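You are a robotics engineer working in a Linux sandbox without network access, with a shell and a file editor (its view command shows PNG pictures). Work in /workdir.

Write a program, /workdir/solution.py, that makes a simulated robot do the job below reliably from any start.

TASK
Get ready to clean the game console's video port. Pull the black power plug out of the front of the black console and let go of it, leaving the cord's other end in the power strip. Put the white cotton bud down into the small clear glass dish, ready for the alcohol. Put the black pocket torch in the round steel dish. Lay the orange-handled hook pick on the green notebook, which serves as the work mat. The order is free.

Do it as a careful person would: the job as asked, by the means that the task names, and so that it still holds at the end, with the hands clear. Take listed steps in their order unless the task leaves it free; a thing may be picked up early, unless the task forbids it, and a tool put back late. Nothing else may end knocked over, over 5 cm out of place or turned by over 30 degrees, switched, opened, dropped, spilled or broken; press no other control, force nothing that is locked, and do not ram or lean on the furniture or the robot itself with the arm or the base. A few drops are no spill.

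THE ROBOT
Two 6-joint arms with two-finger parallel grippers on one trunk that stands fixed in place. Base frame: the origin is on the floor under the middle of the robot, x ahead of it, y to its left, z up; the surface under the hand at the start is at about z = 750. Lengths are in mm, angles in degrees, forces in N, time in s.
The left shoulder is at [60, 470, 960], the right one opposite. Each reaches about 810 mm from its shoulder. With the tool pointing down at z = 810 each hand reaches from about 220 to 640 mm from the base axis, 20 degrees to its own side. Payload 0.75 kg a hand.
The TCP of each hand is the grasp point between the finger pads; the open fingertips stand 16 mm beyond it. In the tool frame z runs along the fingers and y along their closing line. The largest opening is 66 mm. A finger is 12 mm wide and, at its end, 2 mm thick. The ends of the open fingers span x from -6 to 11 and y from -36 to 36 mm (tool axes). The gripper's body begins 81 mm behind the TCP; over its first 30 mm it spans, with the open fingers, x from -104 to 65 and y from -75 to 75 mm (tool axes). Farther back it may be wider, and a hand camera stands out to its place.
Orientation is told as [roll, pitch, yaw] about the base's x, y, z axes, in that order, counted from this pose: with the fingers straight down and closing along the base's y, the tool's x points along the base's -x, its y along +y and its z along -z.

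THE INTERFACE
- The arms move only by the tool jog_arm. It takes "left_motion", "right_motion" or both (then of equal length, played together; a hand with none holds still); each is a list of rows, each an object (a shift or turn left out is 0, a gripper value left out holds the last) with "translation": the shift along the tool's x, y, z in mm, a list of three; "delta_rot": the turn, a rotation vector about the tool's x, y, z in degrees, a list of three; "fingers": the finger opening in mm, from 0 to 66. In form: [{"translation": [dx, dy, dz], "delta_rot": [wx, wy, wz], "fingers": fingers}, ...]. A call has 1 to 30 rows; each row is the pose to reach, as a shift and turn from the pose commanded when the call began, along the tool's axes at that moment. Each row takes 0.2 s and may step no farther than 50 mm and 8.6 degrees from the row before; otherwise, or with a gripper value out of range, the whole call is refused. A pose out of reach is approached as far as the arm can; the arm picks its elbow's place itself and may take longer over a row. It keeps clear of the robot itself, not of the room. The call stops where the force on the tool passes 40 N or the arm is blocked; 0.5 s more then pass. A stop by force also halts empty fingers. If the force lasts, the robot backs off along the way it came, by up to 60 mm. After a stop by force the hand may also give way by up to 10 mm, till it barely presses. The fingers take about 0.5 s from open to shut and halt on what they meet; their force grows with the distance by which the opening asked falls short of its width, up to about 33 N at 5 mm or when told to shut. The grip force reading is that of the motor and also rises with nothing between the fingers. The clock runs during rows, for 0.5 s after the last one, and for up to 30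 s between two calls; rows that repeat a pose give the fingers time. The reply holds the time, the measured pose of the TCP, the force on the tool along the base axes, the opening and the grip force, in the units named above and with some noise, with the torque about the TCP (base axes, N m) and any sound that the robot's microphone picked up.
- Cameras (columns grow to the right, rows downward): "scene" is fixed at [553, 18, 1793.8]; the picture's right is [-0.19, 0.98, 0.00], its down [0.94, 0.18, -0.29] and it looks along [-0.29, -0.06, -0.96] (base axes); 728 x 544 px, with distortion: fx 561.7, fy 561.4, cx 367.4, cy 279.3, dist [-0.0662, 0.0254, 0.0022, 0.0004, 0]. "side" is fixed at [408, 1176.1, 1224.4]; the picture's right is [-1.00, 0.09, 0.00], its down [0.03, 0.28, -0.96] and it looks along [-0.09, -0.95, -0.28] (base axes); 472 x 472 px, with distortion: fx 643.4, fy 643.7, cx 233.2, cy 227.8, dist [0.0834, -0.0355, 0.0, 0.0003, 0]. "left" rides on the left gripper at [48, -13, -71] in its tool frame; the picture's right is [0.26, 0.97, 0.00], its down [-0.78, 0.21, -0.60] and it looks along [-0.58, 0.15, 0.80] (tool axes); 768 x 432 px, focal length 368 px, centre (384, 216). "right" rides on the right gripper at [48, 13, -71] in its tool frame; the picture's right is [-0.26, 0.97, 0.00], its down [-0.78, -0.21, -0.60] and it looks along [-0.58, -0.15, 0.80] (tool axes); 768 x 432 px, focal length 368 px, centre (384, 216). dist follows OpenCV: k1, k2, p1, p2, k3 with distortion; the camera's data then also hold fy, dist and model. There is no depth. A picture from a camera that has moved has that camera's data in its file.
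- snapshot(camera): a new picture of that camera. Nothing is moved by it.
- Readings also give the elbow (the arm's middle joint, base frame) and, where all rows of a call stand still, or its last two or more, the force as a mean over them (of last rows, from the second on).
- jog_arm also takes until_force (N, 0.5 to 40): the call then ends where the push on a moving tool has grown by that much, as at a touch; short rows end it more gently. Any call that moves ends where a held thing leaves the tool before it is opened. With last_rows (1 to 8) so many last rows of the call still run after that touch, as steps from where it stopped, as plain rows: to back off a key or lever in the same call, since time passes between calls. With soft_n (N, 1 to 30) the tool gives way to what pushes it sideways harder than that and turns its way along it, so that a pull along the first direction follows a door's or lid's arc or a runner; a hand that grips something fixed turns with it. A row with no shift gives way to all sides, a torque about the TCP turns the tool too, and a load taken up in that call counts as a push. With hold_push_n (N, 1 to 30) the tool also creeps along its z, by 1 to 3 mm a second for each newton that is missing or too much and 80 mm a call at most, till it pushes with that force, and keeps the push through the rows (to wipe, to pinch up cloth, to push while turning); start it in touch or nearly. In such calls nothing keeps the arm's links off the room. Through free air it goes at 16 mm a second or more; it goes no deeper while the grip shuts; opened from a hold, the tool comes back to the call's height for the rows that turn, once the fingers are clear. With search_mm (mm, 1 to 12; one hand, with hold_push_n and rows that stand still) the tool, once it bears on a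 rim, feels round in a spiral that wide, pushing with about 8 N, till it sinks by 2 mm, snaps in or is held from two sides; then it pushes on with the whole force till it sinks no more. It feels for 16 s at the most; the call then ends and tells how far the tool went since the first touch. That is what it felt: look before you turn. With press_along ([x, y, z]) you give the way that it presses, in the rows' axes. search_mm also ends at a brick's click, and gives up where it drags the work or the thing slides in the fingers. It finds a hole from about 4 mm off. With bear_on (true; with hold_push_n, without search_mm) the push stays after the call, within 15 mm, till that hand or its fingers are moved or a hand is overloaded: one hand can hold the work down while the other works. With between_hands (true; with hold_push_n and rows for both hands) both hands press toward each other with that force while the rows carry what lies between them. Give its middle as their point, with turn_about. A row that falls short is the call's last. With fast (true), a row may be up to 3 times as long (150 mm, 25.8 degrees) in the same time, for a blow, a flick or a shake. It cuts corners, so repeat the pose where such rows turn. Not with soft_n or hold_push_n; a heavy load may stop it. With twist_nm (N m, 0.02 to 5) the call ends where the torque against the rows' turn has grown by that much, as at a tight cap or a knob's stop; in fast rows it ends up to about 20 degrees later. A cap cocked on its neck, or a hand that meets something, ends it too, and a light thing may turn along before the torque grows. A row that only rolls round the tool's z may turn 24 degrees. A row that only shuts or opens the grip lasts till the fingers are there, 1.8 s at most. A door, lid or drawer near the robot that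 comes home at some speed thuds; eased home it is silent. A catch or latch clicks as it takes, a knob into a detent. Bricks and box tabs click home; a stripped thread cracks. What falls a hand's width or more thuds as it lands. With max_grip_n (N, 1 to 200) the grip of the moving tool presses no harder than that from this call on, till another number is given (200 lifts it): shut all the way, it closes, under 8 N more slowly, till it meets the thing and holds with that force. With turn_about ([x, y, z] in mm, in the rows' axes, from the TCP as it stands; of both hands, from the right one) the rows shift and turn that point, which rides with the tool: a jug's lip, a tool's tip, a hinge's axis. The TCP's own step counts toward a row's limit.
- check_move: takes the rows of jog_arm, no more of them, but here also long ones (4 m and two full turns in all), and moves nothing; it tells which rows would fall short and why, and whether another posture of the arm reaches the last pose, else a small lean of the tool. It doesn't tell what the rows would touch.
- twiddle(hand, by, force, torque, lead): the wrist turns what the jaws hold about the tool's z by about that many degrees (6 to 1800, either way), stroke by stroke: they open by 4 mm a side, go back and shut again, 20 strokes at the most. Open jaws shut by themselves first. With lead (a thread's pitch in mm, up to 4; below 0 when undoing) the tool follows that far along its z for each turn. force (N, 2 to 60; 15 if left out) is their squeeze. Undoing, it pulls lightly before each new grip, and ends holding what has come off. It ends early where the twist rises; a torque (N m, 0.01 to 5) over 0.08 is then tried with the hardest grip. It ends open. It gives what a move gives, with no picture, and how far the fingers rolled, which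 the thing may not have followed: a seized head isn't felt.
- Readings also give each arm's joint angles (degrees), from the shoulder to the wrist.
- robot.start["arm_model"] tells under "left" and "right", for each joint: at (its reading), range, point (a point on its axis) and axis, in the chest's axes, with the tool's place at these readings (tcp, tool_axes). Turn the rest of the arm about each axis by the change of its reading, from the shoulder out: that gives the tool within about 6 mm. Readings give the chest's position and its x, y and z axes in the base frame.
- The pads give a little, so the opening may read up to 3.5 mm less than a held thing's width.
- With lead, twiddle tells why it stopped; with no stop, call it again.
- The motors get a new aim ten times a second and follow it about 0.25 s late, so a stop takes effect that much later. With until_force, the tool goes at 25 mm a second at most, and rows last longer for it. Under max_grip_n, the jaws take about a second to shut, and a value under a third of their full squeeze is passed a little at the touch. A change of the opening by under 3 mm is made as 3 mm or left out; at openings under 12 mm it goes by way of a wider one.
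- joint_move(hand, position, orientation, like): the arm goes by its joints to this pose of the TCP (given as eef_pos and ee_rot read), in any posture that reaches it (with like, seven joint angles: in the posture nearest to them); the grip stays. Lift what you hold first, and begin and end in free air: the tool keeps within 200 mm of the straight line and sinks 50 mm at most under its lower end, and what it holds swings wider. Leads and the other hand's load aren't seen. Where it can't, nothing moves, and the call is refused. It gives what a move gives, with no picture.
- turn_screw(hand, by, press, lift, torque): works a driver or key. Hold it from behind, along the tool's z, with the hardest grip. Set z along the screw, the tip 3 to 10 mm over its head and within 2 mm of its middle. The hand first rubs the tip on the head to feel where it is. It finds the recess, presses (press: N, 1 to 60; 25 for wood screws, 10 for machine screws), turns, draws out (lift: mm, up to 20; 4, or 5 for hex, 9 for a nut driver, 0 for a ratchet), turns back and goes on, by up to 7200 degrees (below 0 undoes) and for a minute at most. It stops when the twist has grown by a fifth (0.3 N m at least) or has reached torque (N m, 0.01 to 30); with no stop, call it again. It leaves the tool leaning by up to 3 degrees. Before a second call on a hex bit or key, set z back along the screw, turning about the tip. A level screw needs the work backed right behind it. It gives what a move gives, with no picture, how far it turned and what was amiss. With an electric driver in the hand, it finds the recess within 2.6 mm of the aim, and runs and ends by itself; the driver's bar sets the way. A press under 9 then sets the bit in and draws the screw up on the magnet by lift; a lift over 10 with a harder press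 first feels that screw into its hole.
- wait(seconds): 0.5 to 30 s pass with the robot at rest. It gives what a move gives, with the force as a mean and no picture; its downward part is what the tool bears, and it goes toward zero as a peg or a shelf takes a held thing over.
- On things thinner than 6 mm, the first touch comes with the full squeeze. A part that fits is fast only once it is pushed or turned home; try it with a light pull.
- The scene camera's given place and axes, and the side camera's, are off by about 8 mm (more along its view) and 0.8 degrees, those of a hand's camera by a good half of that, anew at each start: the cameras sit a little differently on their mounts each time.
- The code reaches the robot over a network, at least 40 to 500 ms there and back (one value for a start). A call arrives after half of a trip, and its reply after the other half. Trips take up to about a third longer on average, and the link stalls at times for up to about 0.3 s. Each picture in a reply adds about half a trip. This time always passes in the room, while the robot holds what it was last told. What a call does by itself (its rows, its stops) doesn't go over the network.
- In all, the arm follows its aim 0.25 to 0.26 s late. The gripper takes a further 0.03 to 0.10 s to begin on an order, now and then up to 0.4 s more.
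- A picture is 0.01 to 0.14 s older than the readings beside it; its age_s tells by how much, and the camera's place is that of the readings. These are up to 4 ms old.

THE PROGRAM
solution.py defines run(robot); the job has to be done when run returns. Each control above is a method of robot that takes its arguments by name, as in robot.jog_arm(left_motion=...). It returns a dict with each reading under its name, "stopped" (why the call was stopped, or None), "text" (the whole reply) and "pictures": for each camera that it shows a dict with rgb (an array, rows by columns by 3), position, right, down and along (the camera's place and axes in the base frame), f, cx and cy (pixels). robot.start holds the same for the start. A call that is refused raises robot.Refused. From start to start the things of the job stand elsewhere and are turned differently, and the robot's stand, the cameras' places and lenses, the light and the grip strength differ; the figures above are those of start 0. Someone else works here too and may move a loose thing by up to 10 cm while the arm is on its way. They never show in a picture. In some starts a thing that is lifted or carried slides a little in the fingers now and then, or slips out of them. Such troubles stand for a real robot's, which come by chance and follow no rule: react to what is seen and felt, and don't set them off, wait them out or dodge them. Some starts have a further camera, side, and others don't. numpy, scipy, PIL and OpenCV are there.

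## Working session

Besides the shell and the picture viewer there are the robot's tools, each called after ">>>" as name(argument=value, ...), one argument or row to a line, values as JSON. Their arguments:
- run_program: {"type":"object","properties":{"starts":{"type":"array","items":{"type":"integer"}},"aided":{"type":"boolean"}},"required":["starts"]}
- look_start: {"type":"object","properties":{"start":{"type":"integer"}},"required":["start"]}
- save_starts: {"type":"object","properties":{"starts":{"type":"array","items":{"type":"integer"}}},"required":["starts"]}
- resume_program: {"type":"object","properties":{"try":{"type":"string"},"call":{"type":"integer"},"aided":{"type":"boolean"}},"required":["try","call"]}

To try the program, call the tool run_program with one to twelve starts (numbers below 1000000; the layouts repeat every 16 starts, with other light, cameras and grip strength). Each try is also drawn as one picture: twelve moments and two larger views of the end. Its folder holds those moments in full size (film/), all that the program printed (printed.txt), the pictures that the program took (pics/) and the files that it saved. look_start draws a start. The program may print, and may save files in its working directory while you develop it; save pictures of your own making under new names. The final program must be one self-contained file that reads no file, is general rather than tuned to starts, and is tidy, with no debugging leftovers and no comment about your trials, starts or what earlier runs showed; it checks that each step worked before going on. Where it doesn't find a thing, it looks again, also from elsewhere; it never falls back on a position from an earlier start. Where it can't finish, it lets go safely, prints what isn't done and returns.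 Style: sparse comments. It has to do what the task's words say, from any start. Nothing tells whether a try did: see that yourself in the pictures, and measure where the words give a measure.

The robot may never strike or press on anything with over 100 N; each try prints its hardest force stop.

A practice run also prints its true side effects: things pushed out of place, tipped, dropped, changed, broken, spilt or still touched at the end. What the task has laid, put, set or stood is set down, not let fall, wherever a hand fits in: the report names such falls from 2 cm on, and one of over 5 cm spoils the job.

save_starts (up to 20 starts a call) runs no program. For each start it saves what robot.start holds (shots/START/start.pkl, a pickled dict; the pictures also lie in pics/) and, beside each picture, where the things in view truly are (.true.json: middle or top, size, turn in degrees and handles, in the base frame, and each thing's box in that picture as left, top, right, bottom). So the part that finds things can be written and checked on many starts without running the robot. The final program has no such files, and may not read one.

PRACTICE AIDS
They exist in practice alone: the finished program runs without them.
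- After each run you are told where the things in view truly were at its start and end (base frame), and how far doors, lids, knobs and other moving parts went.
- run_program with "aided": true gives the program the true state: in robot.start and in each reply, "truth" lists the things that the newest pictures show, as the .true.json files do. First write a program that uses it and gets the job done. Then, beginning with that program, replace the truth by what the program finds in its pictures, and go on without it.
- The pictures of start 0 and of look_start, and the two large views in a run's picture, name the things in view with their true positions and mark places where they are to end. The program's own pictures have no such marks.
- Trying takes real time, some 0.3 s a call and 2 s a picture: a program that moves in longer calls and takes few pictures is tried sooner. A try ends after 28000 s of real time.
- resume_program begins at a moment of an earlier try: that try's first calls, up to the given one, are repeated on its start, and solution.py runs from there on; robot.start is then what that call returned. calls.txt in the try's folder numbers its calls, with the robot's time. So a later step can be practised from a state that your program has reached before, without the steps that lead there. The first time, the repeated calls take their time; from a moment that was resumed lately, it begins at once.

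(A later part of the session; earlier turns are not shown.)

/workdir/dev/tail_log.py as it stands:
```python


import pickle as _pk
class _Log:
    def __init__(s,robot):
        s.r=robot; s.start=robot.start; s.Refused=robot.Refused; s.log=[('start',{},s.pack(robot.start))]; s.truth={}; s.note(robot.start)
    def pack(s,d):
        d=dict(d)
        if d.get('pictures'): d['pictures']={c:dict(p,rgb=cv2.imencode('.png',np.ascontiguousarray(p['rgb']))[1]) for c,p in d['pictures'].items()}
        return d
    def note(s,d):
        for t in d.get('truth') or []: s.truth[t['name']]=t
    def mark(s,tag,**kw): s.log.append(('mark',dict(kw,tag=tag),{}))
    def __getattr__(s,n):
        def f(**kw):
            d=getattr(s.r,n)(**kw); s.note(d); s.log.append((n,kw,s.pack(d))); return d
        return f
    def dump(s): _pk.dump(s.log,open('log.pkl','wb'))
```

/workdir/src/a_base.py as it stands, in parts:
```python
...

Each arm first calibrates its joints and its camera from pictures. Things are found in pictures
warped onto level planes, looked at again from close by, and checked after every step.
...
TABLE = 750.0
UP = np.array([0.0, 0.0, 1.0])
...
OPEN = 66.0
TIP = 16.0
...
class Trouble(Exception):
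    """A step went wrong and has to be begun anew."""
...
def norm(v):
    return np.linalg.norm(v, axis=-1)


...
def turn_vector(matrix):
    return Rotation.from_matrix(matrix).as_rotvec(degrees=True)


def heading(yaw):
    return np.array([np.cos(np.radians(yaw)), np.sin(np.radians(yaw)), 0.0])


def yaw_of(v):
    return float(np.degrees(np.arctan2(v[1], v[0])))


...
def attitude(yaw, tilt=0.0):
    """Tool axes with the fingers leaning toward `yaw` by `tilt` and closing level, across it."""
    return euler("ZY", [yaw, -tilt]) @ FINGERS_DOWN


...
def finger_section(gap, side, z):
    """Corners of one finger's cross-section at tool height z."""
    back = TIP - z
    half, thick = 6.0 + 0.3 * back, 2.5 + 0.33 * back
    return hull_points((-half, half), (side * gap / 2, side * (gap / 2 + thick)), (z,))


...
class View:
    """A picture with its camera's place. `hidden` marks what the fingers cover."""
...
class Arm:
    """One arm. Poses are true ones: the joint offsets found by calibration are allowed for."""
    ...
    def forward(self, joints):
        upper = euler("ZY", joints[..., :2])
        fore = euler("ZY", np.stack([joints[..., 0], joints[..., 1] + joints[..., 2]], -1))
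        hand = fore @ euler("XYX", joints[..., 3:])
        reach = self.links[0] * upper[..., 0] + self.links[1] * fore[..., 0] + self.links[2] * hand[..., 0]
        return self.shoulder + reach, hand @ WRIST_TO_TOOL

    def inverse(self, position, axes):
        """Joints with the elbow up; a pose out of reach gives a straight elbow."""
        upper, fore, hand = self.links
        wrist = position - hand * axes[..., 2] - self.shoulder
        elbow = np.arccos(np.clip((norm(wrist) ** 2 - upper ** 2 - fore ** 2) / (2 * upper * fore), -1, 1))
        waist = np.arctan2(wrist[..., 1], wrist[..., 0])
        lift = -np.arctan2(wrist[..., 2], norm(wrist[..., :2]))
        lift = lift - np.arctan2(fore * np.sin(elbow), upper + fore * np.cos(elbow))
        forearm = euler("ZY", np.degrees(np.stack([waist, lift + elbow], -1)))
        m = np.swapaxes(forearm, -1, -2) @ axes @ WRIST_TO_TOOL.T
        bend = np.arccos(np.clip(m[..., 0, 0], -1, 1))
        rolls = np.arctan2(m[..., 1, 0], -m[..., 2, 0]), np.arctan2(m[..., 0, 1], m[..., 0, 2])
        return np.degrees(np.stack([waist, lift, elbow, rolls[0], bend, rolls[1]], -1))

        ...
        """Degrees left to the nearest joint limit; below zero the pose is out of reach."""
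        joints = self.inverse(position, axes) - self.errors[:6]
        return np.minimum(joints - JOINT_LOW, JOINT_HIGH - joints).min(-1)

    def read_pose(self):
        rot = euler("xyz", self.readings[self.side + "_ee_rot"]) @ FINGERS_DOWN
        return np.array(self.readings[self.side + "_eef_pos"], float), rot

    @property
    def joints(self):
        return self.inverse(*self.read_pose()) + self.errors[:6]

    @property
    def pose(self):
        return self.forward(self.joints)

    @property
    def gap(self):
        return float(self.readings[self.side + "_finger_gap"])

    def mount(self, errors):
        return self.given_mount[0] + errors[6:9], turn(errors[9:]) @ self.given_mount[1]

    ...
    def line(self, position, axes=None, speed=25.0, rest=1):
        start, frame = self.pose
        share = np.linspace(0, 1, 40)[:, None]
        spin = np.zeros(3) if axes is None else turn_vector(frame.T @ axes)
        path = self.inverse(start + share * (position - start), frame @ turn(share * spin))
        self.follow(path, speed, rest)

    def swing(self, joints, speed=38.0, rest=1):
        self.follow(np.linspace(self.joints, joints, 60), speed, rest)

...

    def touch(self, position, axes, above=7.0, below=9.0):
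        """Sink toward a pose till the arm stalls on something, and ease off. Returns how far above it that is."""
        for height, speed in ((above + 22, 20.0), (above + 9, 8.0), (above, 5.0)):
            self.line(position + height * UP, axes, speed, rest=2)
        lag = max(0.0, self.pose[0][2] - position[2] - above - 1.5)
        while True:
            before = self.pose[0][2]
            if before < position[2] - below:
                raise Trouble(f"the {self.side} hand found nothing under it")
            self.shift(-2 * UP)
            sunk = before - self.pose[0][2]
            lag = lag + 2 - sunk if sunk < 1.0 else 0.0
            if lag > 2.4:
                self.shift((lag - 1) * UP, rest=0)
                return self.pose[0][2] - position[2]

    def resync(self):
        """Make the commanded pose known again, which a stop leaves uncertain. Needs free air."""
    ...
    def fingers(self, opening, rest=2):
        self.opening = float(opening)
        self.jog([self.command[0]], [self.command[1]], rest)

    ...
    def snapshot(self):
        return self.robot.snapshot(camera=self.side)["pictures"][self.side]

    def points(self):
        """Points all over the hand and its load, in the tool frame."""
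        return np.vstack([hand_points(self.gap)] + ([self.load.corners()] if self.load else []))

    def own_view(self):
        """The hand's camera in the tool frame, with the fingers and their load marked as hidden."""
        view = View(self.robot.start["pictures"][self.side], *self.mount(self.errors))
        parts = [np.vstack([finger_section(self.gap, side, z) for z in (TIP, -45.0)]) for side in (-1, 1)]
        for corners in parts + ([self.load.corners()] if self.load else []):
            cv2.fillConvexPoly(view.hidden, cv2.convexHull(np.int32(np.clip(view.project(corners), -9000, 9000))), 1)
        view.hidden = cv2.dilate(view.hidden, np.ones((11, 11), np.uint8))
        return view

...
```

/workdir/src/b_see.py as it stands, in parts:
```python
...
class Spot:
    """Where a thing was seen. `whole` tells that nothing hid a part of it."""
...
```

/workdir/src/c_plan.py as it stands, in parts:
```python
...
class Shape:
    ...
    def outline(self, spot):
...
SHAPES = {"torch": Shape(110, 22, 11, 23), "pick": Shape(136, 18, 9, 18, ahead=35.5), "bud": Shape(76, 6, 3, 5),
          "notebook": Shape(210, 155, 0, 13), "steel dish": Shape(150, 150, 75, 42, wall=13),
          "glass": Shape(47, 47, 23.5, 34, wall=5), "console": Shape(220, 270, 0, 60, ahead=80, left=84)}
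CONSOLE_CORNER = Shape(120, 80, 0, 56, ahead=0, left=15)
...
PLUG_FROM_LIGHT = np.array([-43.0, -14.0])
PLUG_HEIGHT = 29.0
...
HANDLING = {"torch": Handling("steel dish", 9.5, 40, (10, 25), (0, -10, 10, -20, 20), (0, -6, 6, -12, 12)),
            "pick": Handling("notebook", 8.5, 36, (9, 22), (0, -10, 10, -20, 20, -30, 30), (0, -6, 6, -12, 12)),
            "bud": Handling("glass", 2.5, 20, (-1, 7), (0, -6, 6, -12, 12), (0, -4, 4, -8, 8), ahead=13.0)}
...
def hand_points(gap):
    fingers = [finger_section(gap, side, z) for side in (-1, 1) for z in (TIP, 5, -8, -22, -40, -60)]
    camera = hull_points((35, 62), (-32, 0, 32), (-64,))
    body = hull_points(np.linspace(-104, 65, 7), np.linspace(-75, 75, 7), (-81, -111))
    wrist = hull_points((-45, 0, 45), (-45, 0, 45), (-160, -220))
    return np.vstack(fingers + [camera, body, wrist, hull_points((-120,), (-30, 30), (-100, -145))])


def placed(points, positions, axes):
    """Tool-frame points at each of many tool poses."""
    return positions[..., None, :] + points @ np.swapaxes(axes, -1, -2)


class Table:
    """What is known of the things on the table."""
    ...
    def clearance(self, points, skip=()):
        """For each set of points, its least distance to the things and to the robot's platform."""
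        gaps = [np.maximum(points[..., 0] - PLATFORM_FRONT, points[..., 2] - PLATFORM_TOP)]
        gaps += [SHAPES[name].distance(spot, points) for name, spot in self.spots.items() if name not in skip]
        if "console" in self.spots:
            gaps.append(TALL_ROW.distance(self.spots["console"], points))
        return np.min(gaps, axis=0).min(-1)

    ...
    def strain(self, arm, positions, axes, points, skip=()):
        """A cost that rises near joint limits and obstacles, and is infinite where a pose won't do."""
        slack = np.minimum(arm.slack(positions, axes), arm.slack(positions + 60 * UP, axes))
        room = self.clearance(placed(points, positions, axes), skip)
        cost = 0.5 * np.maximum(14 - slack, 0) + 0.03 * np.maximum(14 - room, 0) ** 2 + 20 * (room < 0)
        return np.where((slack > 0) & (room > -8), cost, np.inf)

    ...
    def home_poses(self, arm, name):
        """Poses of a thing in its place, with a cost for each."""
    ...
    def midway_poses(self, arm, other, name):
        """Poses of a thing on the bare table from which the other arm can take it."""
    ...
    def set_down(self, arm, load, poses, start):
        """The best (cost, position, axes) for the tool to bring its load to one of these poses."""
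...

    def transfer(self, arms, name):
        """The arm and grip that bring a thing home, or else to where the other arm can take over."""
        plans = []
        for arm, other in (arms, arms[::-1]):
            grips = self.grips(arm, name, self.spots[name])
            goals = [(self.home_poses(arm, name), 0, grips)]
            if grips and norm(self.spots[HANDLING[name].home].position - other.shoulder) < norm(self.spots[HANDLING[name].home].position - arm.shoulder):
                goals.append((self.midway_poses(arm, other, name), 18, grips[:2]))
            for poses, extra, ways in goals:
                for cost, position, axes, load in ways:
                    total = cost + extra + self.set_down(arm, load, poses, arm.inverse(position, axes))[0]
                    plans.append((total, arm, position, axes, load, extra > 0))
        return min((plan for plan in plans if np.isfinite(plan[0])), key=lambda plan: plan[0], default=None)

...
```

```bash
cd /workdir; python3 -c "
import pickle
s=pickle.load(open('shots/0/start.pkl','rb'))
m=s['arm_model']['right']
for k in m: print(k,m[k])"
cat > src/d_job.py <<'E'


# ---------------------------------------------------------------- the job

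# Poses as (x, y toward the arm's own side, z, yaw inward, tilt).
PARKED = (330, 540, 1020, 0, 0)
CALIBRATION = ((300, 330, 1000, 0, 0), (390, 190, 1000, 0, 0), (260, 130, 980, -28, 0), (340, 370, 950, 35, 0),
               (440, 200, 990, 15, -15), (340, 150, 900, -10, 14), (300, 60, 930, -45, 0), (400, 300, 900, 20, 0))
VIEW_DISTANCE = {"torch": 220, "pick": 220, "bud": 190, "notebook": 380, "steel dish": 290, "glass": 190, "console": 290}
SURE = {"torch": 0.6, "pick": 0.6, "bud": 0.7, "notebook": 0.6, "steel dish": 0.5, "glass": 0.55, "console": 0.45}
WORK_AREA = (180, -600), (660, 450)
CONSOLE_AREA = (500, -450), (850, 250)


class Job:
    def __init__(self, robot):
        self.robot = robot
        readings = dict(robot.start)
        self.arms = tuple(Arm(robot, side, readings) for side in ("left", "right"))
        self.table = Table()
        self.scene = None

    def other(self, arm):
        return self.arms[arm is self.arms[0]]

    def nearest(self, position):
        return min(self.arms, key=lambda arm: norm(position - arm.shoulder))

    # ------------------------------------------------------------ moving

    def posture(self, arm, pose):
        x, y, z, yaw, tilt = pose
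        return np.array([x, arm.sign * y, z], float), attitude(-arm.sign * yaw, tilt)

    def travel(self, arm, position, axes, rest=1):
        """Rise as far as needed, swing over and come down to a pose."""
        points = arm.points()
        ends = (arm.pose, (position, axes))
        for height in (58, 80, 110, 150, 190, 230):
            raised = [(p + max(0, TABLE + height - placed(points, p, r)[:, 2].min()) * UP, r) for p, r in ends]
            joints = [arm.inverse(*pose) for pose in raised]
            swept = placed(points, *arm.forward(np.linspace(*joints, 30)))
            room = self.table.clearance(swept, [arm.load.name] if arm.load else [])
            if swept[..., 2].min() > TABLE + 54 and room.min() > min(20, room[0] - 2, room[-1] - 2):
                break
        if norm(raised[0][0] - ends[0][0]) > 6:
            arm.line(*raised[0], rest=0)
        sinks = norm(raised[1][0] - position) > 6
        arm.swing(joints[1], rest=0 if sinks else rest)
        if sinks:
            arm.line(position, axes, rest=rest)

    def park(self, arm):
        position, axes = self.posture(arm, PARKED)
        if norm(arm.pose[0] - position) > 40:
            self.travel(arm, position, axes)

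    def go(self, arm, position, axes, rest=1):
        self.park(self.other(arm))
        self.travel(arm, position, axes, rest)

    def calibrate(self, arm):
        pictures = []
        for shift in ((0, 0, 0, 0, 0), (25, -35, 15, -12, 0)):
            for pose in CALIBRATION:
                arm.swing(arm.inverse(*self.posture(arm, np.add(pose, shift))), rest=4)
                pictures.append(arm.snapshot())
            if arm.calibrate(pictures):
                break
        self.park(arm)

    # ------------------------------------------------------------ looking

    def overview(self):
        for arm in self.arms:
            self.park(arm)
        self.scene = View(self.robot.snapshot(camera="scene")["pictures"]["scene"])

    def detect(self, arm, view, name, near, floor=0.0):
        spots = FINDERS[name](view, near - 175, near + 175, arm.table + floor)
        return next((s for s in spots if s.score >= SURE[name]), None)

    def look(self, arm, name, guess, like=None, avoid=()):
        """A picture of where a thing is thought to be, if the arm can take one."""
        shape = CONSOLE_CORNER if name == "console" else SHAPES[name]
        if like is None:
            like = attitude(0 if name == "console" else yaw_of(guess.position - arm.shoulder))
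        viewpoint = self.table.viewpoint(arm, shape.outline(guess), VIEW_DISTANCE[name], like, avoid)
        if viewpoint is None:
            return None
        if not arm.load:
            arm.opening = OPEN
        self.go(arm, *viewpoint[1:], rest=4)
        return arm.look()

    def guesses(self, name):
        """Places to look for a thing, the likeliest first."""
        area = CONSOLE_AREA if name == "console" else WORK_AREA
        last = self.table.spots.get(name)
        if last:
            yield last
            yield last
            self.overview()
        yield from FINDERS[name](self.scene, *area, TABLE)[:3]
        grid = [np.array([x, y, TABLE]) for x in np.arange(area[0][0] + 90, area[1][0] - 90, 130)
                for y in np.arange(area[0][1] + 120, area[1][1] - 60, 130)]
        start = last.position if last else np.mean(grid, axis=0)
        yield from (Spot(place) for place in sorted(grid, key=lambda place: norm(place - start)))

    def locate(self, name, arm=None, like=None):
        """Find a thing with a hand's camera, close by and in full view."""
        if arm and not arm.load:
            arm.opening = OPEN
            arm.gap = OPEN if False else arm.gap
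        tried = []
        for guess in self.guesses(name):
            for _ in range(3):
                seer = arm or self.nearest(guess.position)
                view = self.look(seer, name, guess, like, tried)
                if view is None:
                    break
                tried.append(view.position)
                floor = self.table.floor(guess.position) if name in HANDLING else 0.0
                spot = self.detect(seer, view, name, guess.position, floor)
                if spot is None:
                    break
                if spot.whole and norm((spot.position - guess.position)[:2]) < 45:
                    self.table.spots[name] = spot
                    return spot
                guess = spot
        raise Trouble(f"the {name} was not found")

    # ------------------------------------------------------------ loose things

    def take(self, name):
        """Pick a thing up with the arm that suits best, and return that arm."""
        plan = self.table.transfer(self.arms, name)
        for _ in range(4):
            if plan is None:
                raise Trouble(f"the {name} is out of reach")
            arm, like = plan[1], plan[3]
            spot = self.locate(name, arm, like)
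            plan = self.table.transfer(self.arms, name, like)
            if plan and plan[1] is arm and norm(turn_vector(like.T @ plan[3])) < 45:
                break
        else:
            raise Trouble(f"the {name} does not stay put")
        _, arm, position, axes, load, _ = plan
        handling = HANDLING[name]
        arm.opening = handling.opening
        self.go(arm, position + 50 * UP, axes)
        height = arm.touch(position, axes)
        if height > 6:
            raise Trouble(f"the fingers met something above the {name}")
        if not self.table.floor(spot.position):
            arm.table += height
        along = load.axes[:, 0]
        load.position = load.position + along * (along @ axes.T @ (position + height * UP - arm.pose[0]))
        arm.fingers(0, rest=5)
        arm.load = load
        self.check_hold(arm)
        arm.line(arm.pose[0] + 60 * UP, speed=12)
        self.check_hold(arm)
        return arm

    def check_hold(self, arm):
        low, high = HANDLING[arm.load.name].gaps
        if not low <= arm.gap <= high:
            name, arm.load = arm.load.name, None
            raise Trouble(f"the {name} is not in the fingers")

    def deliver(self, arm):
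        """Put what the arm holds in its place, or else where the other arm can take over."""
        name, table = arm.load.name, self.table
        handling = HANDLING[name]
        cost, position, axes = table.set_down(arm, arm.load, table.home_poses(arm, name), arm.joints)
        if np.isfinite(cost):
            self.locate(handling.home, arm, attitude(yaw_of(-axes[:, 0])))
            cost, position, axes = table.set_down(arm, arm.load, table.home_poses(arm, name), arm.joints)
        home = np.isfinite(cost)
        if not home:
            cost, position, axes = table.set_down(arm, arm.load, table.midway_poses(arm, self.other(arm), name), arm.joints)
        if not np.isfinite(cost):
            raise Trouble(f"no place for the {name} is in reach")
        if home and name == "bud":
            inward = heading(yaw_of(-axes[:, 0]))
            self.go(arm, position + 60 * UP + 9 * inward, axes)
            for height, speed in ((42, 8), (32, 6), (14, 6), (5, 4), (0, 4)):
                arm.line(position + height * UP + min(9, 0.3 * height) * inward, axes, speed, rest=2)
        else:
            self.go(arm, position + 55 * UP, axes)
            self.check_hold(arm)
            if arm.touch(position, axes, above=9) > 8:
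                raise Trouble(f"the {name} met something above its place")
        self.release(arm, handling.opening)

    def release(self, arm, opening):
        position, axes = arm.pose
        if arm.load:
            self.table.spots[arm.load.name] = Spot(position + axes @ arm.load.position, yaw_of(axes @ arm.load.axes[:, 0]))
        arm.load = None
        for gap in np.linspace(arm.gap + 5, opening, 3):
            arm.fingers(gap, rest=1)
        arm.line(position - 30 * axes[:, 2] + 25 * UP, speed=12, rest=0)

    def is_home(self, name):
        home = self.table.spots[HANDLING[name].home]
        return norm((self.table.spots[name].position - home.position)[:2]) < 50

    def put_away(self, name):
        for _ in range(3):
            if self.is_home(name):
                return
            self.deliver(self.take(name))

    # ------------------------------------------------------------ the plug

    def unplug(self):
        console = self.locate("console")
        arm = self.nearest(console.position)
        console = self.locate("console", arm)
        ahead = heading(console.yaw)
        plug = console.position + PLUG_FROM_LIGHT @ [ahead, heading(console.yaw + 90)]
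        plug[2] = arm.table + PLUG_HEIGHT
        tilts = np.arange(20, 56, 5)
        axes = np.array([attitude(console.yaw, tilt) for tilt in tilts])
        positions = plug - 9 * axes[:, :, 2]
        points = hand_points(42)
        cost = 0.1 * np.abs(tilts - 30) + sum(self.table.strain(arm, positions + shift, axes, points, ["console"])
                                              for shift in (0, -32 * ahead - 20 * UP))
        if not np.isfinite(cost.min()):
            raise Trouble("the plug is out of reach")
        position, axes = positions[cost.argmin()], axes[cost.argmin()]
        arm.opening = 42.0
        self.go(arm, position - 30 * axes[:, 2] + 35 * UP, axes)
        for back, speed in ((30, 12), (14, 8), (5, 5), (0, 4)):
            arm.line(position - back * axes[:, 2], axes, speed, rest=2)
        arm.fingers(0, rest=5)
        if not 15 < arm.gap < 26:
            raise Trouble("the plug is not in the fingers")
        start = arm.pose[0]
        for _ in range(15):
            if (start - arm.pose[0]) @ ahead > 28:
                break
            arm.shift(-5 * ahead, rows=2)
        arm.touch(arm.pose[0] * [1, 1, 0] + (position[2] - PLUG_HEIGHT + 9) * UP, axes, stages=((0, 5.0),))
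        self.release(arm, 42)

    def prepare(self):
        for arm in self.arms:
            arm.resync()
        self.overview()
        for arm in self.arms:
            self.calibrate(arm)
        for name in ("console", "notebook", "steel dish", "torch", "glass", "pick", "bud"):
            self.locate(name)


def run(robot):
    job = Job(robot)
    job.prepare()
    job.put_away("torch")
    job.unplug()
    job.put_away("pick")
    job.put_away("bud")
    for arm in job.arms:
        job.park(arm)
E
python3 - <<'E'
p='/workdir/src/d_job.py'; s=open(p).read()
s=s.replace('''        if arm and not arm.load:
            arm.opening = OPEN
            arm.gap = OPEN if False else arm.gap
''','')
s=s.replace('''        if like is None:
            like = attitude(0 if''','''        if not arm.load:
            arm.opening = OPEN
        if like is None:
            like = attitude(0 if''').replace('''        if not arm.load:
            arm.opening = OPEN
        self.go(arm, *viewpoint''','''        self.go(arm, *viewpoint''')
open(p,'w').write(s)
p='/workdir/src/a_base.py'; s=open(p).read()
s=s.replace('''    def touch(self, position, axes, above=7.0, below=9.0):''','''    def touch(self, position, axes, above=7.0, below=9.0, stages=((22, 20.0), (9, 8.0), (0, 5.0))):''')
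s=s.replace('''        for height, speed in ((above + 22, 20.0), (above + 9, 8.0), (above, 5.0)):
            self.line(position + height * UP, axes, speed, rest=2)
        lag = max(0.0, self.pose[0][2] - position[2] - above - 1.5)
''','''        for height, speed in stages:
            self.line(position + (above + height) * UP, axes, speed, rest=2)
        lag = 0.0
''')
s=s.replace("finger_section(self.gap, side, z) for z in (TIP, -45.0)","finger_section(self.width, side, z) for z in (TIP, -45.0)")
s=s.replace("np.vstack([hand_points(self.gap)]","np.vstack([hand_points(self.width)]")
s=s.replace('''    def mount(self, errors):''','''    @property
    def width(self):
        """The gap that the fingers have, or will have after the next move."""
        return self.gap if self.load else self.opening

    def mount(self, errors):''')
s=s.replace("/ (2 * upper * fore), -1, 1))","/ (2 * upper * fore), -1, 0.99))").replace("a pose out of reach gives a straight elbow","a pose out of reach gives a nearly straight elbow")
open(p,'w').write(s)
p='/workdir/src/c_plan.py'; s=open(p).read()
s=s.replace("def transfer(self, arms, name):","def transfer(self, arms, name, like=None):")
s=s.replace('''                    plans.append((total, arm,''','''                    total += 0 if like is None else 0.03 * norm(turn_vector(like.T @ axes))
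                    plans.append((total, arm,''')
open(p,'w').write(s)
E
cat > dev/tail_run.py <<'E'


import time as _t, traceback as _tb
_run=run; _r=[None]; _txt=[]
def _say(*a):
    _txt.append('%6.1f c%d '%(_r[0].time,_r[0].n)+' '.join(str(x) for x in a))
def _fmt(v):
    if isinstance(v,Arm): return v.side
    if isinstance(v,Spot): return 'Spot(%.0f,%.0f|%.0f s%.2f%s)'%(*v.position[:2],v.yaw,v.score,'' if v.whole else ' part')
    if isinstance(v,View): return 'view'
    if isinstance(v,np.ndarray): return str(v.round(1).tolist()) if v.shape==(3,) else ('R(y%.0f t%.0f)'%(yaw_of(-v[:,0]),np.degrees(np.arcsin(-v[2,0]))) if v.shape==(3,3) else '..')
    if isinstance(v,(float,np.floating)): return '%.1f'%v
    if isinstance(v,(list,tuple)): return '..'
    return str(v)
def _trace(cls,n,pre=False):
    if not hasattr(cls,n): return
    f=getattr(cls,n)
    def g(s,*a,**k):
        head=n+'('+','.join(_fmt(x) for x in ((s,) if cls is Arm else ())+a)+')'
        if pre: _say('>',head)
        try: out=f(s,*a,**k)
        except Trouble as e: _say(head,'TROUBLE',e); raise
        extra=''
        if cls is Arm: extra='pos %s gap %.1f'%(_fmt(s.pose[0]),s.gap)
        if n=='calibrate' and cls is Arm: _r[0].mark('caldone',side=s.side,ok=out,errors=s.errors); extra=str(s.errors.round(1))
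        if n=='look' and out is not None: _r[0].mark('looked',side=a[0].side,name=a[1],guess=a[2].position,table=a[0].table,width=a[0].width,load=a[0].load and vars(a[0].load).copy())
        if not pre or out is not None: _say(head,'->',_fmt(out),extra)
        return out
    setattr(cls,n,g)
for _n in ('take','deliver','unplug','release','recover','overview','put_away'): _trace(Job,_n,True)
for _n in ('look','detect','check_hold','is_home','plug_is_out','bud_in_glass','bud_in_hand'): _trace(Job,_n)
for _n in ('touch','fingers','calibrate'): _trace(Arm,_n)
if DEVSNAP:
    _ch=Job.check_hold
    def _ch2(s,arm):
        if arm.pose[0][2]>800: arm.snapshot(); _r[0].mark('inhand',side=arm.side,name=arm.load.name,pose=arm.pose,load=vars(arm.load).copy())
        _ch(s,arm)
    Job.check_hold=_ch2
    _rel=Job.release
    def _rel2(s,arm,*a,**k):
        arm.snapshot(); _r[0].mark('before release',side=arm.side,name=arm.load and arm.load.name,pose=arm.pose,load=arm.load and vars(arm.load).copy())
        _rel(s,arm,*a,**k)
    Job.release=_rel2
def run(robot):
    r=_r[0]=_Log(robot)
    try: _run(r)
    except Exception: _txt.append(_tb.format_exc()); print('EXC',_txt[-1][-300:])
    finally: r.dump(); open('trace.txt','w').write('\n'.join(_txt)+'\n')
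E
python3 - <<'E'
p='/workdir/dev/tail_log.py'; s=open(p).read()
s=s.replace("s.truth={}; s.note(robot.start)","s.truth={}; s.time=0; s.n=0; s.note(robot.start)")
s=s.replace("    def note(s,d):\n","    def note(s,d):\n        s.time=d.get('time_s',s.time)\n")
s=s.replace("d=getattr(s.r,n)(**kw); s.note(d);","d=getattr(s.r,n)(**kw); s.n+=1; s.note(d);")
open(p,'w').write(s)
E
cat > dev/build.sh <<'E'
#!/bin/bash
cd /workdir
if [ "$1" = final ]; then cat src/*.py > solution.py; else (cat src/*.py dev/tail_log.py; echo "DEVSNAP=${1:-0}"; cat dev/tail_run.py) > solution.py; fi
python3 -c "import ast;ast.parse(open('solution.py').read())" && wc -l solution.py
E
chmod +x dev/build.sh; dev/build.sh 1
```

```text
at [12.69, 4.39, 0.0, 80.3, 0.01, 95.9, 12.53]
range [[-175.0, 175.0], [-104.0, 70.0], [0.0, 0.0], [2.0, 178.0], [-175.0, 175.0], [-105.0, 126.0], [-175.0, 175.0]]
point [[60.0, -470.0, -48.1], [60.0, -470.0, 0.0], [60.0, -470.0, 0.0], [140.3, -451.9, 294.6], [334.6, -408.2, 313.1], [431.8, -386.3, 322.3], [430.7, -386.5, 217.6]]
axis [[0.0, 0.0, 1.0], [-0.2196, 0.9756, 0.0], [0.0, 0.0, 0.0], [-0.2196, 0.9756, 0.0], [0.9714, 0.2187, 0.0926], [-0.2196, 0.9756, 0.0001], [-0.0101, -0.0022, -0.9999]]
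slides [False, False, False, False, False, False, False]
tcp [429.8, -386.7, 122.6]
tool_axes [[-1.0, -0.0019, 0.0093], [-0.002, 1.0, -0.0021], [-0.0093, -0.0022, -1.0]]
1205 solution.py
```

>>> run_program(
  starts=[0],
  aided=true,
)

```text
start 0: the program ran to its end; ended at 401 s after 214 calls; force stops 0; side effects: pick is still touched; picture: runs/006_start0/film.png
truly, at the start (base frame, mm): console power plug middle [607.0, -98.0, 779.0], turned -90.0 degrees; cotton bud middle [327.0, -23.0, 752.0], turned -99.0 degrees; small glass dish middle [387.0, -82.0, 767.0], turned 152.0 degrees; pocket torch middle [431.0, -220.0, 760.0], turned -91.0 degrees; steel parts dish middle [298.0, -316.0, 771.0], turned 102.0 degrees; hook pick middle [233.0, -80.0, 758.0], turned 79.0 degrees; notebook middle [325.0, 236.0, 756.0], turned 155.0 degrees; bottle cap middle [635.0, -322.0, 937.0], turned -102.0 degrees; alcohol bottle middle [635.0, -322.0, 846.0], turned -102.0 degrees; torch button middle [430.0, -235.0, 770.0], slid to -0.0 (shut 0.0, open 2.0); wooden toothpick middle [465.0, -253.0, 753.0], turned 13.0 degrees; console video plug middle [515.0, 97.0, 755.0], turned -140.0 degrees; blue case lid middle [695.0, -456.0, 763.0], turned to -0.0 degrees (shut 0.0, open 178.0); disc case middle [695.0, -455.0, 756.0], turned -90.0 degrees; tester switch middle [670.0, -607.0, 780.0], slid to 0.0 (shut 0.0, open 12.0); power strip switch middle [722.0, -225.0, 783.0], turned to 12.0 degrees (shut -12.0, open 12.0)
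truly, at the end (base frame, mm): console power plug middle [593.0, -101.0, 760.0], turned -76.0 degrees; cotton bud middle [327.0, -23.0, 752.0], turned -99.0 degrees; small glass dish middle [387.0, -82.0, 767.0], turned 152.0 degrees; pocket torch middle [298.0, -315.0, 774.0], turned -141.0 degrees; steel parts dish middle [298.0, -316.0, 771.0], turned 102.0 degrees; hook pick middle [308.0, -102.0, 870.0], turned 70.0 degrees; notebook middle [325.0, 236.0, 756.0], turned 155.0 degrees; torch button middle [286.0, -324.0, 784.0], slid to -0.0 (shut 0.0, open 2.0); wooden toothpick middle [471.0, -253.0, 751.0], turned 11.0 degrees; console video plug middle [515.0, 97.0, 755.0], turned -140.0 degrees; console power cord middle [640.0, -163.0, 761.0]; flowered mug middle [509.0, -770.0, 802.0], turned -132.0 degrees; console power button middle [672.0, -84.0, 807.0], slid to -0.0 (shut 0.0, open 2.0); bottle cap middle [635.0, -322.0, 937.0], turned -102.0 degrees; alcohol bottle middle [635.0, -322.0, 846.0], turned -102.0 degrees; tester switch middle [670.0, -607.0, 780.0], slid to 0.0 (shut 0.0, open 12.0)
truly, parts that move: torch button slides from 0 (shut) to 2 (open) mm: -0 at the start, -0 to -0 on the way, -0 at the end; blue case lid turns from 0 (shut) to 178 (open) degrees: -0 at the start, -0 to -0 on the way, -0 at the end; tester switch slides from 0 (shut) to 12 (open) mm: 0 at the start, 0 to 0 on the way, 0 at the end; power strip switch turns from -12 (shut) to 12 (open) degrees: 12 at the start, 12 to 12 on the way, 12 at the end; number two button slides from 0 (shut) to 2 (open) mm: -0 at the start, -0 to -0 on the way, -0 at the end; number three button slides from 0 (shut) to 2 (open) mm: -0 at the start, -0 to -0 on the way, -0 at the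 end; number one button slides from 0 (shut) to 2 (open) mm: -0 at the start, -0 to -0 on the way, -0 at the end; number four button slides from 0 (shut) to 2 (open) mm: -0 at the start, -0 to -0 on the way, -0 at the end
EXC n.py", line 1048, in deliver
    self.locate(handling.home, arm, attitude(yaw_of(-axes[:, 0])))
    ~~~~~~~~~~~^^^^^^^^^^^^^^^^^^^^^^^^^^^^^^^^^^^^^^^^^^^^^^^^^^^
  File "solution.py", line 1001, in locate
    raise Trouble(f"the {name} was not found")
<run_path>.Trouble: the notebook was not found
```

```bash
cd /workdir; cat runs/006_start0/trace.txt | cut -c1-170 | head -120
```

```text
   1.7 c2 > overview()
  34.6 c21 calibrate(left,..) -> True [  0.1   0.2   0.2  -0.3  -2.5  -0.2 -10.4   1.1   7.4   0.3  -0.   -0.2]
  67.3 c38 calibrate(right,..) -> True [ 0.9  0.  -0.3 -2.  -0.6 -0.9  2.1  1.8 -5.   0.2  0.9  0.1]
  80.7 c42 look(right,console,Spot(649,-69|1 s0.92),None,..) -> view 
  80.7 c42 detect(right,view,console,[648.8, -68.8, 806.0],0.0) -> Spot(655,-83|0 s0.95) 
  90.4 c46 look(left,notebook,Spot(318,249|70 s0.77),None,..) -> view 
  90.4 c46 detect(left,view,notebook,[318.0, 249.0, 763.0],0.0) -> Spot(329,236|70 s0.83) 
  97.2 c49 look(right,steel dish,Spot(308,-286|0 s0.76),None,..) -> view 
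  97.2 c49 detect(right,view,steel dish,[308.0, -286.0, 791.0],0.0) -> Spot(304,-314|0 s0.80) 
 101.0 c51 look(right,torch,Spot(432,-209|90 s1.02),None,..) -> view 
 101.0 c51 detect(right,view,torch,[432.5, -208.5, 760.0],0.0) -> Spot(435,-221|90 s1.06) 
 104.2 c53 look(right,glass,Spot(389,-69|0 s0.87),None,..) -> view 
 104.2 c53 detect(right,view,glass,[389.0, -69.0, 783.5],0.0) -> Spot(391,-81|0 s0.88) 
 108.0 c55 look(right,pick,Spot(228,-107|80 s0.98),None,..) -> view 
 108.0 c55 detect(right,view,pick,[228.3, -106.8, 758.5],0.0) -> Spot(233,-116|80 s0.98) 
 113.0 c57 look(right,bud,Spot(325,-12|82 s1.00),None,..) -> view 
 113.0 c57 detect(right,view,bud,[325.0, -11.6, 752.5],0.0) -> Spot(332,-22|81 s0.86) 
 113.0 c57 > put_away(torch)
 113.0 c57 is_home(torch) -> False 
 113.0 c57 > take(torch)
 117.0 c59 look(right,torch,Spot(435,-221|90 s1.06),R(y90 t-0),..) -> view 
 117.0 c59 detect(right,view,torch,[435.2, -220.8, 760.0],0.0) -> Spot(435,-217|89 s1.08) 
 129.0 c69 touch(right,[434.7, -217.3, 766.0],R(y89 t-0)) -> 1.3 pos [434.9, -218.0, 767.3] gap 39.3
 131.0 c70 fingers(right,0) -> None pos [436.1, -217.4, 767.5] gap 15.9
 131.0 c70 check_hold(right) -> None 
 133.4 c72 check_hold(right) -> None 
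 133.4 c72 take(torch) -> right 
 133.4 c72 > deliver(right)
 138.6 c75 look(right,steel dish,Spot(304,-314|0 s0.80),R(y90 t-0),..) -> view 
 138.6 c75 detect(right,view,steel dish,[304.0, -314.0, 791.0],0.0) -> Spot(305,-314|0 s0.94) 
 141.8 c77 check_hold(right) -> None 
 150.3 c84 touch(right,[304.5, -314.5, 774.3],R(y40 t-0)) -> 6.7 pos [303.8, -314.8, 781.0] gap 15.9
 150.3 c85 > release(right,40)
 151.4 c86 fingers(right,20.9) -> None pos [303.9, -314.7, 781.1] gap 21.2
 152.4 c87 fingers(right,30.4) -> None pos [303.3, -313.2, 781.0] gap 29.8
 153.4 c88 fingers(right,40.0) -> None pos [302.7, -311.5, 781.2] gap 38.9
 155.6 c89 is_home(torch) -> True 
 155.6 c89 > unplug()
 159.4 c91 look(right,console,Spot(655,-83|0 s0.95),None,..) -> view 
 159.4 c91 detect(right,view,console,[655.1, -82.6, 806.0],0.0) -> Spot(654,-82|1 s0.96) 
 161.8 c93 look(right,console,Spot(654,-82|1 s0.96),None,..) -> view 
 161.8 c93 detect(right,view,console,[653.8, -82.0, 807.3],0.0) -> Spot(654,-82|0 s0.93) 
 174.6 c99 fingers(right,0) -> None pos [603.8, -97.2, 780.0] gap 20.7
 187.3 c110 touch(right,[572.5, -102.3, 766.7],R(y0 t45)) -> 3.1 pos [570.2, -101.7, 769.8] gap 20.7
 187.3 c111 > release(right,42)
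 188.7 c112 fingers(right,25.7) -> None pos [568.6, -100.0, 769.8] gap 25.7
 189.9 c113 fingers(right,33.9) -> None pos [568.4, -99.5, 770.2] gap 33.7
 191.0 c114 fingers(right,42.0) -> None pos [568.2, -98.9, 770.5] gap 41.7
 192.8 c115 > put_away(pick)
 192.8 c115 is_home(pick) -> False 
 192.8 c115 > take(pick)
 207.5 c120 look(left,pick,Spot(233,-116|80 s0.98),R(y-100 t10),..) -> view 
 207.5 c120 detect(left,view,pick,[233.5, -115.8, 758.5],0.0) -> Spot(233,-116|79 s0.97) 
 219.8 c128 touch(left,[233.3, -114.7, 766.8],R(y-101 t10)) -> -0.5 pos [232.7, -113.3, 766.3] gap 36.1
 221.8 c129 fingers(left,0) -> None pos [232.9, -113.6, 766.3] gap 15.5
 221.8 c129 check_hold(left) -> None 
 224.2 c131 check_hold(left) -> None 
 224.2 c131 take(pick) -> left 
 224.2 c131 > deliver(left)
 229.2 c134 look(left,notebook,Spot(329,236|70 s0.83),R(y-110 t-0),..) -> view 
 229.2 c134 detect(left,view,notebook,[329.0, 236.0, 763.0],0.0) -> Spot(322,238|60 s0.77 part) 
 240.4 c138 look(left,notebook,Spot(322,238|60 s0.77 part),R(y-110 t-0),..) -> view 
 240.4 c138 detect(left,view,notebook,[322.0, 238.0, 762.5],0.0) -> Spot(324,237|70 s0.82 part) 
 255.6 c143 look(left,notebook,Spot(324,237|70 s0.82 part),R(y-110 t-0),..) -> view 
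 255.6 c143 detect(left,view,notebook,[324.0, 237.0, 762.5],0.0) -> Spot(329,233|60 s0.77 part) 
 269.1 c147 look(left,notebook,Spot(329,236|70 s0.83),R(y-110 t-0),..) -> view 
 269.1 c147 detect(left,view,notebook,[329.0, 236.0, 763.0],0.0) -> Spot(334,238|60 s0.76 part) 
 280.1 c151 look(left,notebook,Spot(334,238|60 s0.76 part),R(y-110 t-0),..) -> view 
 280.1 c151 detect(left,view,notebook,[334.0, 238.0, 762.5],0.0) -> Spot(324,240|60 s0.73 part) 
 284.4 c153 look(left,notebook,Spot(324,240|60 s0.73 part),R(y-110 t-0),..) -> view 
 284.4 c153 detect(left,view,notebook,[324.0, 240.0, 762.5],0.0) -> None 
 284.4 c153 > overview()
 291.7 c157 look(left,notebook,Spot(318,249|70 s0.77),R(y-110 t-0),..) -> view 
 291.7 c157 detect(left,view,notebook,[318.0, 249.0, 763.0],0.0) -> Spot(320,239|70 s0.62 part) 
 299.8 c160 look(left,notebook,Spot(320,239|70 s0.62 part),R(y-110 t-0),..) -> view 
 299.8 c160 detect(left,view,notebook,[320.0, 239.0, 762.5],0.0) -> None 
 302.4 c162 look(left,notebook,Spot(270,300|0 s0.00),R(y-110 t-0),..) -> view 
 302.4 c162 detect(left,view,notebook,[270.0, 300.0, 750.0],0.0) -> None 
 308.3 c165 look(left,notebook,Spot(270,170|0 s0.00),R(y-110 t-0),..) -> view 
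 308.3 c165 detect(left,view,notebook,[270.0, 170.0, 750.0],0.0) -> Spot(323,229|70 s0.80 part) 
 315.4 c168 look(left,notebook,Spot(323,229|70 s0.80 part),R(y-110 t-0),..) -> view 
 315.4 c168 detect(left,view,notebook,[323.0, 229.0, 762.5],0.0) -> Spot(328,237|70 s0.83 part) 
 321.3 c171 look(left,notebook,Spot(328,237|70 s0.83 part),R(y-110 t-0),..) -> view 
 321.3 c171 detect(left,view,notebook,[328.0, 237.0, 762.5],0.0) -> Spot(318,281|150 s0.72 part) 
 324.1 c173 look(left,notebook,Spot(400,300|0 s0.00),R(y-110 t-0),..) -> view 
 324.1 c173 detect(left,view,notebook,[400.0, 300.0, 750.0],0.0) -> None 
 326.8 c175 look(left,notebook,Spot(400,170|0 s0.00),R(y-110 t-0),..) -> view 
 326.8 c175 detect(left,view,notebook,[400.0, 170.0, 750.0],0.0) -> None 
 331.5 c177 look(left,notebook,Spot(270,40|0 s0.00),R(y-110 t-0),..) -> view 
 331.5 c177 detect(left,view,notebook,[270.0, 40.0, 750.0],0.0) -> None 
 337.6 c180 look(left,notebook,Spot(400,40|0 s0.00),R(y-110 t-0),..) -> view 
 337.6 c180 detect(left,view,notebook,[400.0, 40.0, 750.0],0.0) -> None 
 341.7 c182 look(left,notebook,Spot(530,300|0 s0.00),R(y-110 t-0),..) -> view 
 341.7 c182 detect(left,view,notebook,[530.0, 300.0, 750.0],0.0) -> None 
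 345.7 c184 look(left,notebook,Spot(530,170|0 s0.00),R(y-110 t-0),..) -> view 
 345.7 c184 detect(left,view,notebook,[530.0, 170.0, 750.0],0.0) -> None 
 348.4 c186 look(left,notebook,Spot(530,40|0 s0.00),R(y-110 t-0),..) -> view 
 348.4 c186 detect(left,view,notebook,[530.0, 40.0, 750.0],0.0) -> None 
 353.0 c188 look(left,notebook,Spot(270,-90|0 s0.00),R(y-110 t-0),..) -> view 
 353.0 c188 detect(left,view,notebook,[270.0, -90.0, 750.0],0.0) -> None 
 359.1 c191 look(left,notebook,Spot(400,-90|0 s0.00),R(y-110 t-0),..) -> view 
 359.1 c191 detect(left,view,notebook,[400.0, -90.0, 750.0],0.0) -> None 
 361.9 c193 look(left,notebook,Spot(530,-90|0 s0.00),R(y-110 t-0),..) -> view 
 361.9 c193 detect(left,view,notebook,[530.0, -90.0, 750.0],0.0) -> None 
 369.2 c196 look(left,notebook,Spot(270,-220|0 s0.00),R(y-110 t-0),..) -> view 
 369.2 c196 detect(left,view,notebook,[270.0, -220.0, 750.0],0.0) -> None 
 371.8 c198 look(left,notebook,Spot(400,-220|0 s0.00),R(y-110 t-0),..) -> view 
 371.8 c198 detect(left,view,notebook,[400.0, -220.0, 750.0],0.0) -> None 
 380.0 c201 look(left,notebook,Spot(530,-220|0 s0.00),R(y-110 t-0),..) -> view 
 380.0 c201 detect(left,view,notebook,[530.0, -220.0, 750.0],0.0) -> None 
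 382.8 c203 look(left,notebook,Spot(270,-350|0 s0.00),R(y-110 t-0),..) -> view 
 382.8 c203 detect(left,view,notebook,[270.0, -350.0, 750.0],0.0) -> None 
 388.9 c206 look(left,notebook,Spot(400,-350|0 s0.00),R(y-110 t-0),..) -> view 
 388.9 c206 detect(left,view,notebook,[400.0, -350.0, 750.0],0.0) -> None 
 391.7 c208 look(left,notebook,Spot(530,-350|0 s0.00),R(y-110 t-0),..) -> view 
 391.7 c208 detect(left,view,notebook,[530.0, -350.0, 750.0],0.0) -> None 
 395.3 c210 look(left,notebook,Spot(270,-480|0 s0.00),R(y-110 t-0),..) -> view 
 395.3 c210 detect(left,view,notebook,[270.0, -480.0, 750.0],0.0) -> None 
 397.9 c212 look(left,notebook,Spot(400,-480|0 s0.00),R(y-110 t-0),..) -> view 
 397.9 c212 detect(left,view,notebook,[400.0, -480.0, 750.0],0.0) -> None 
```

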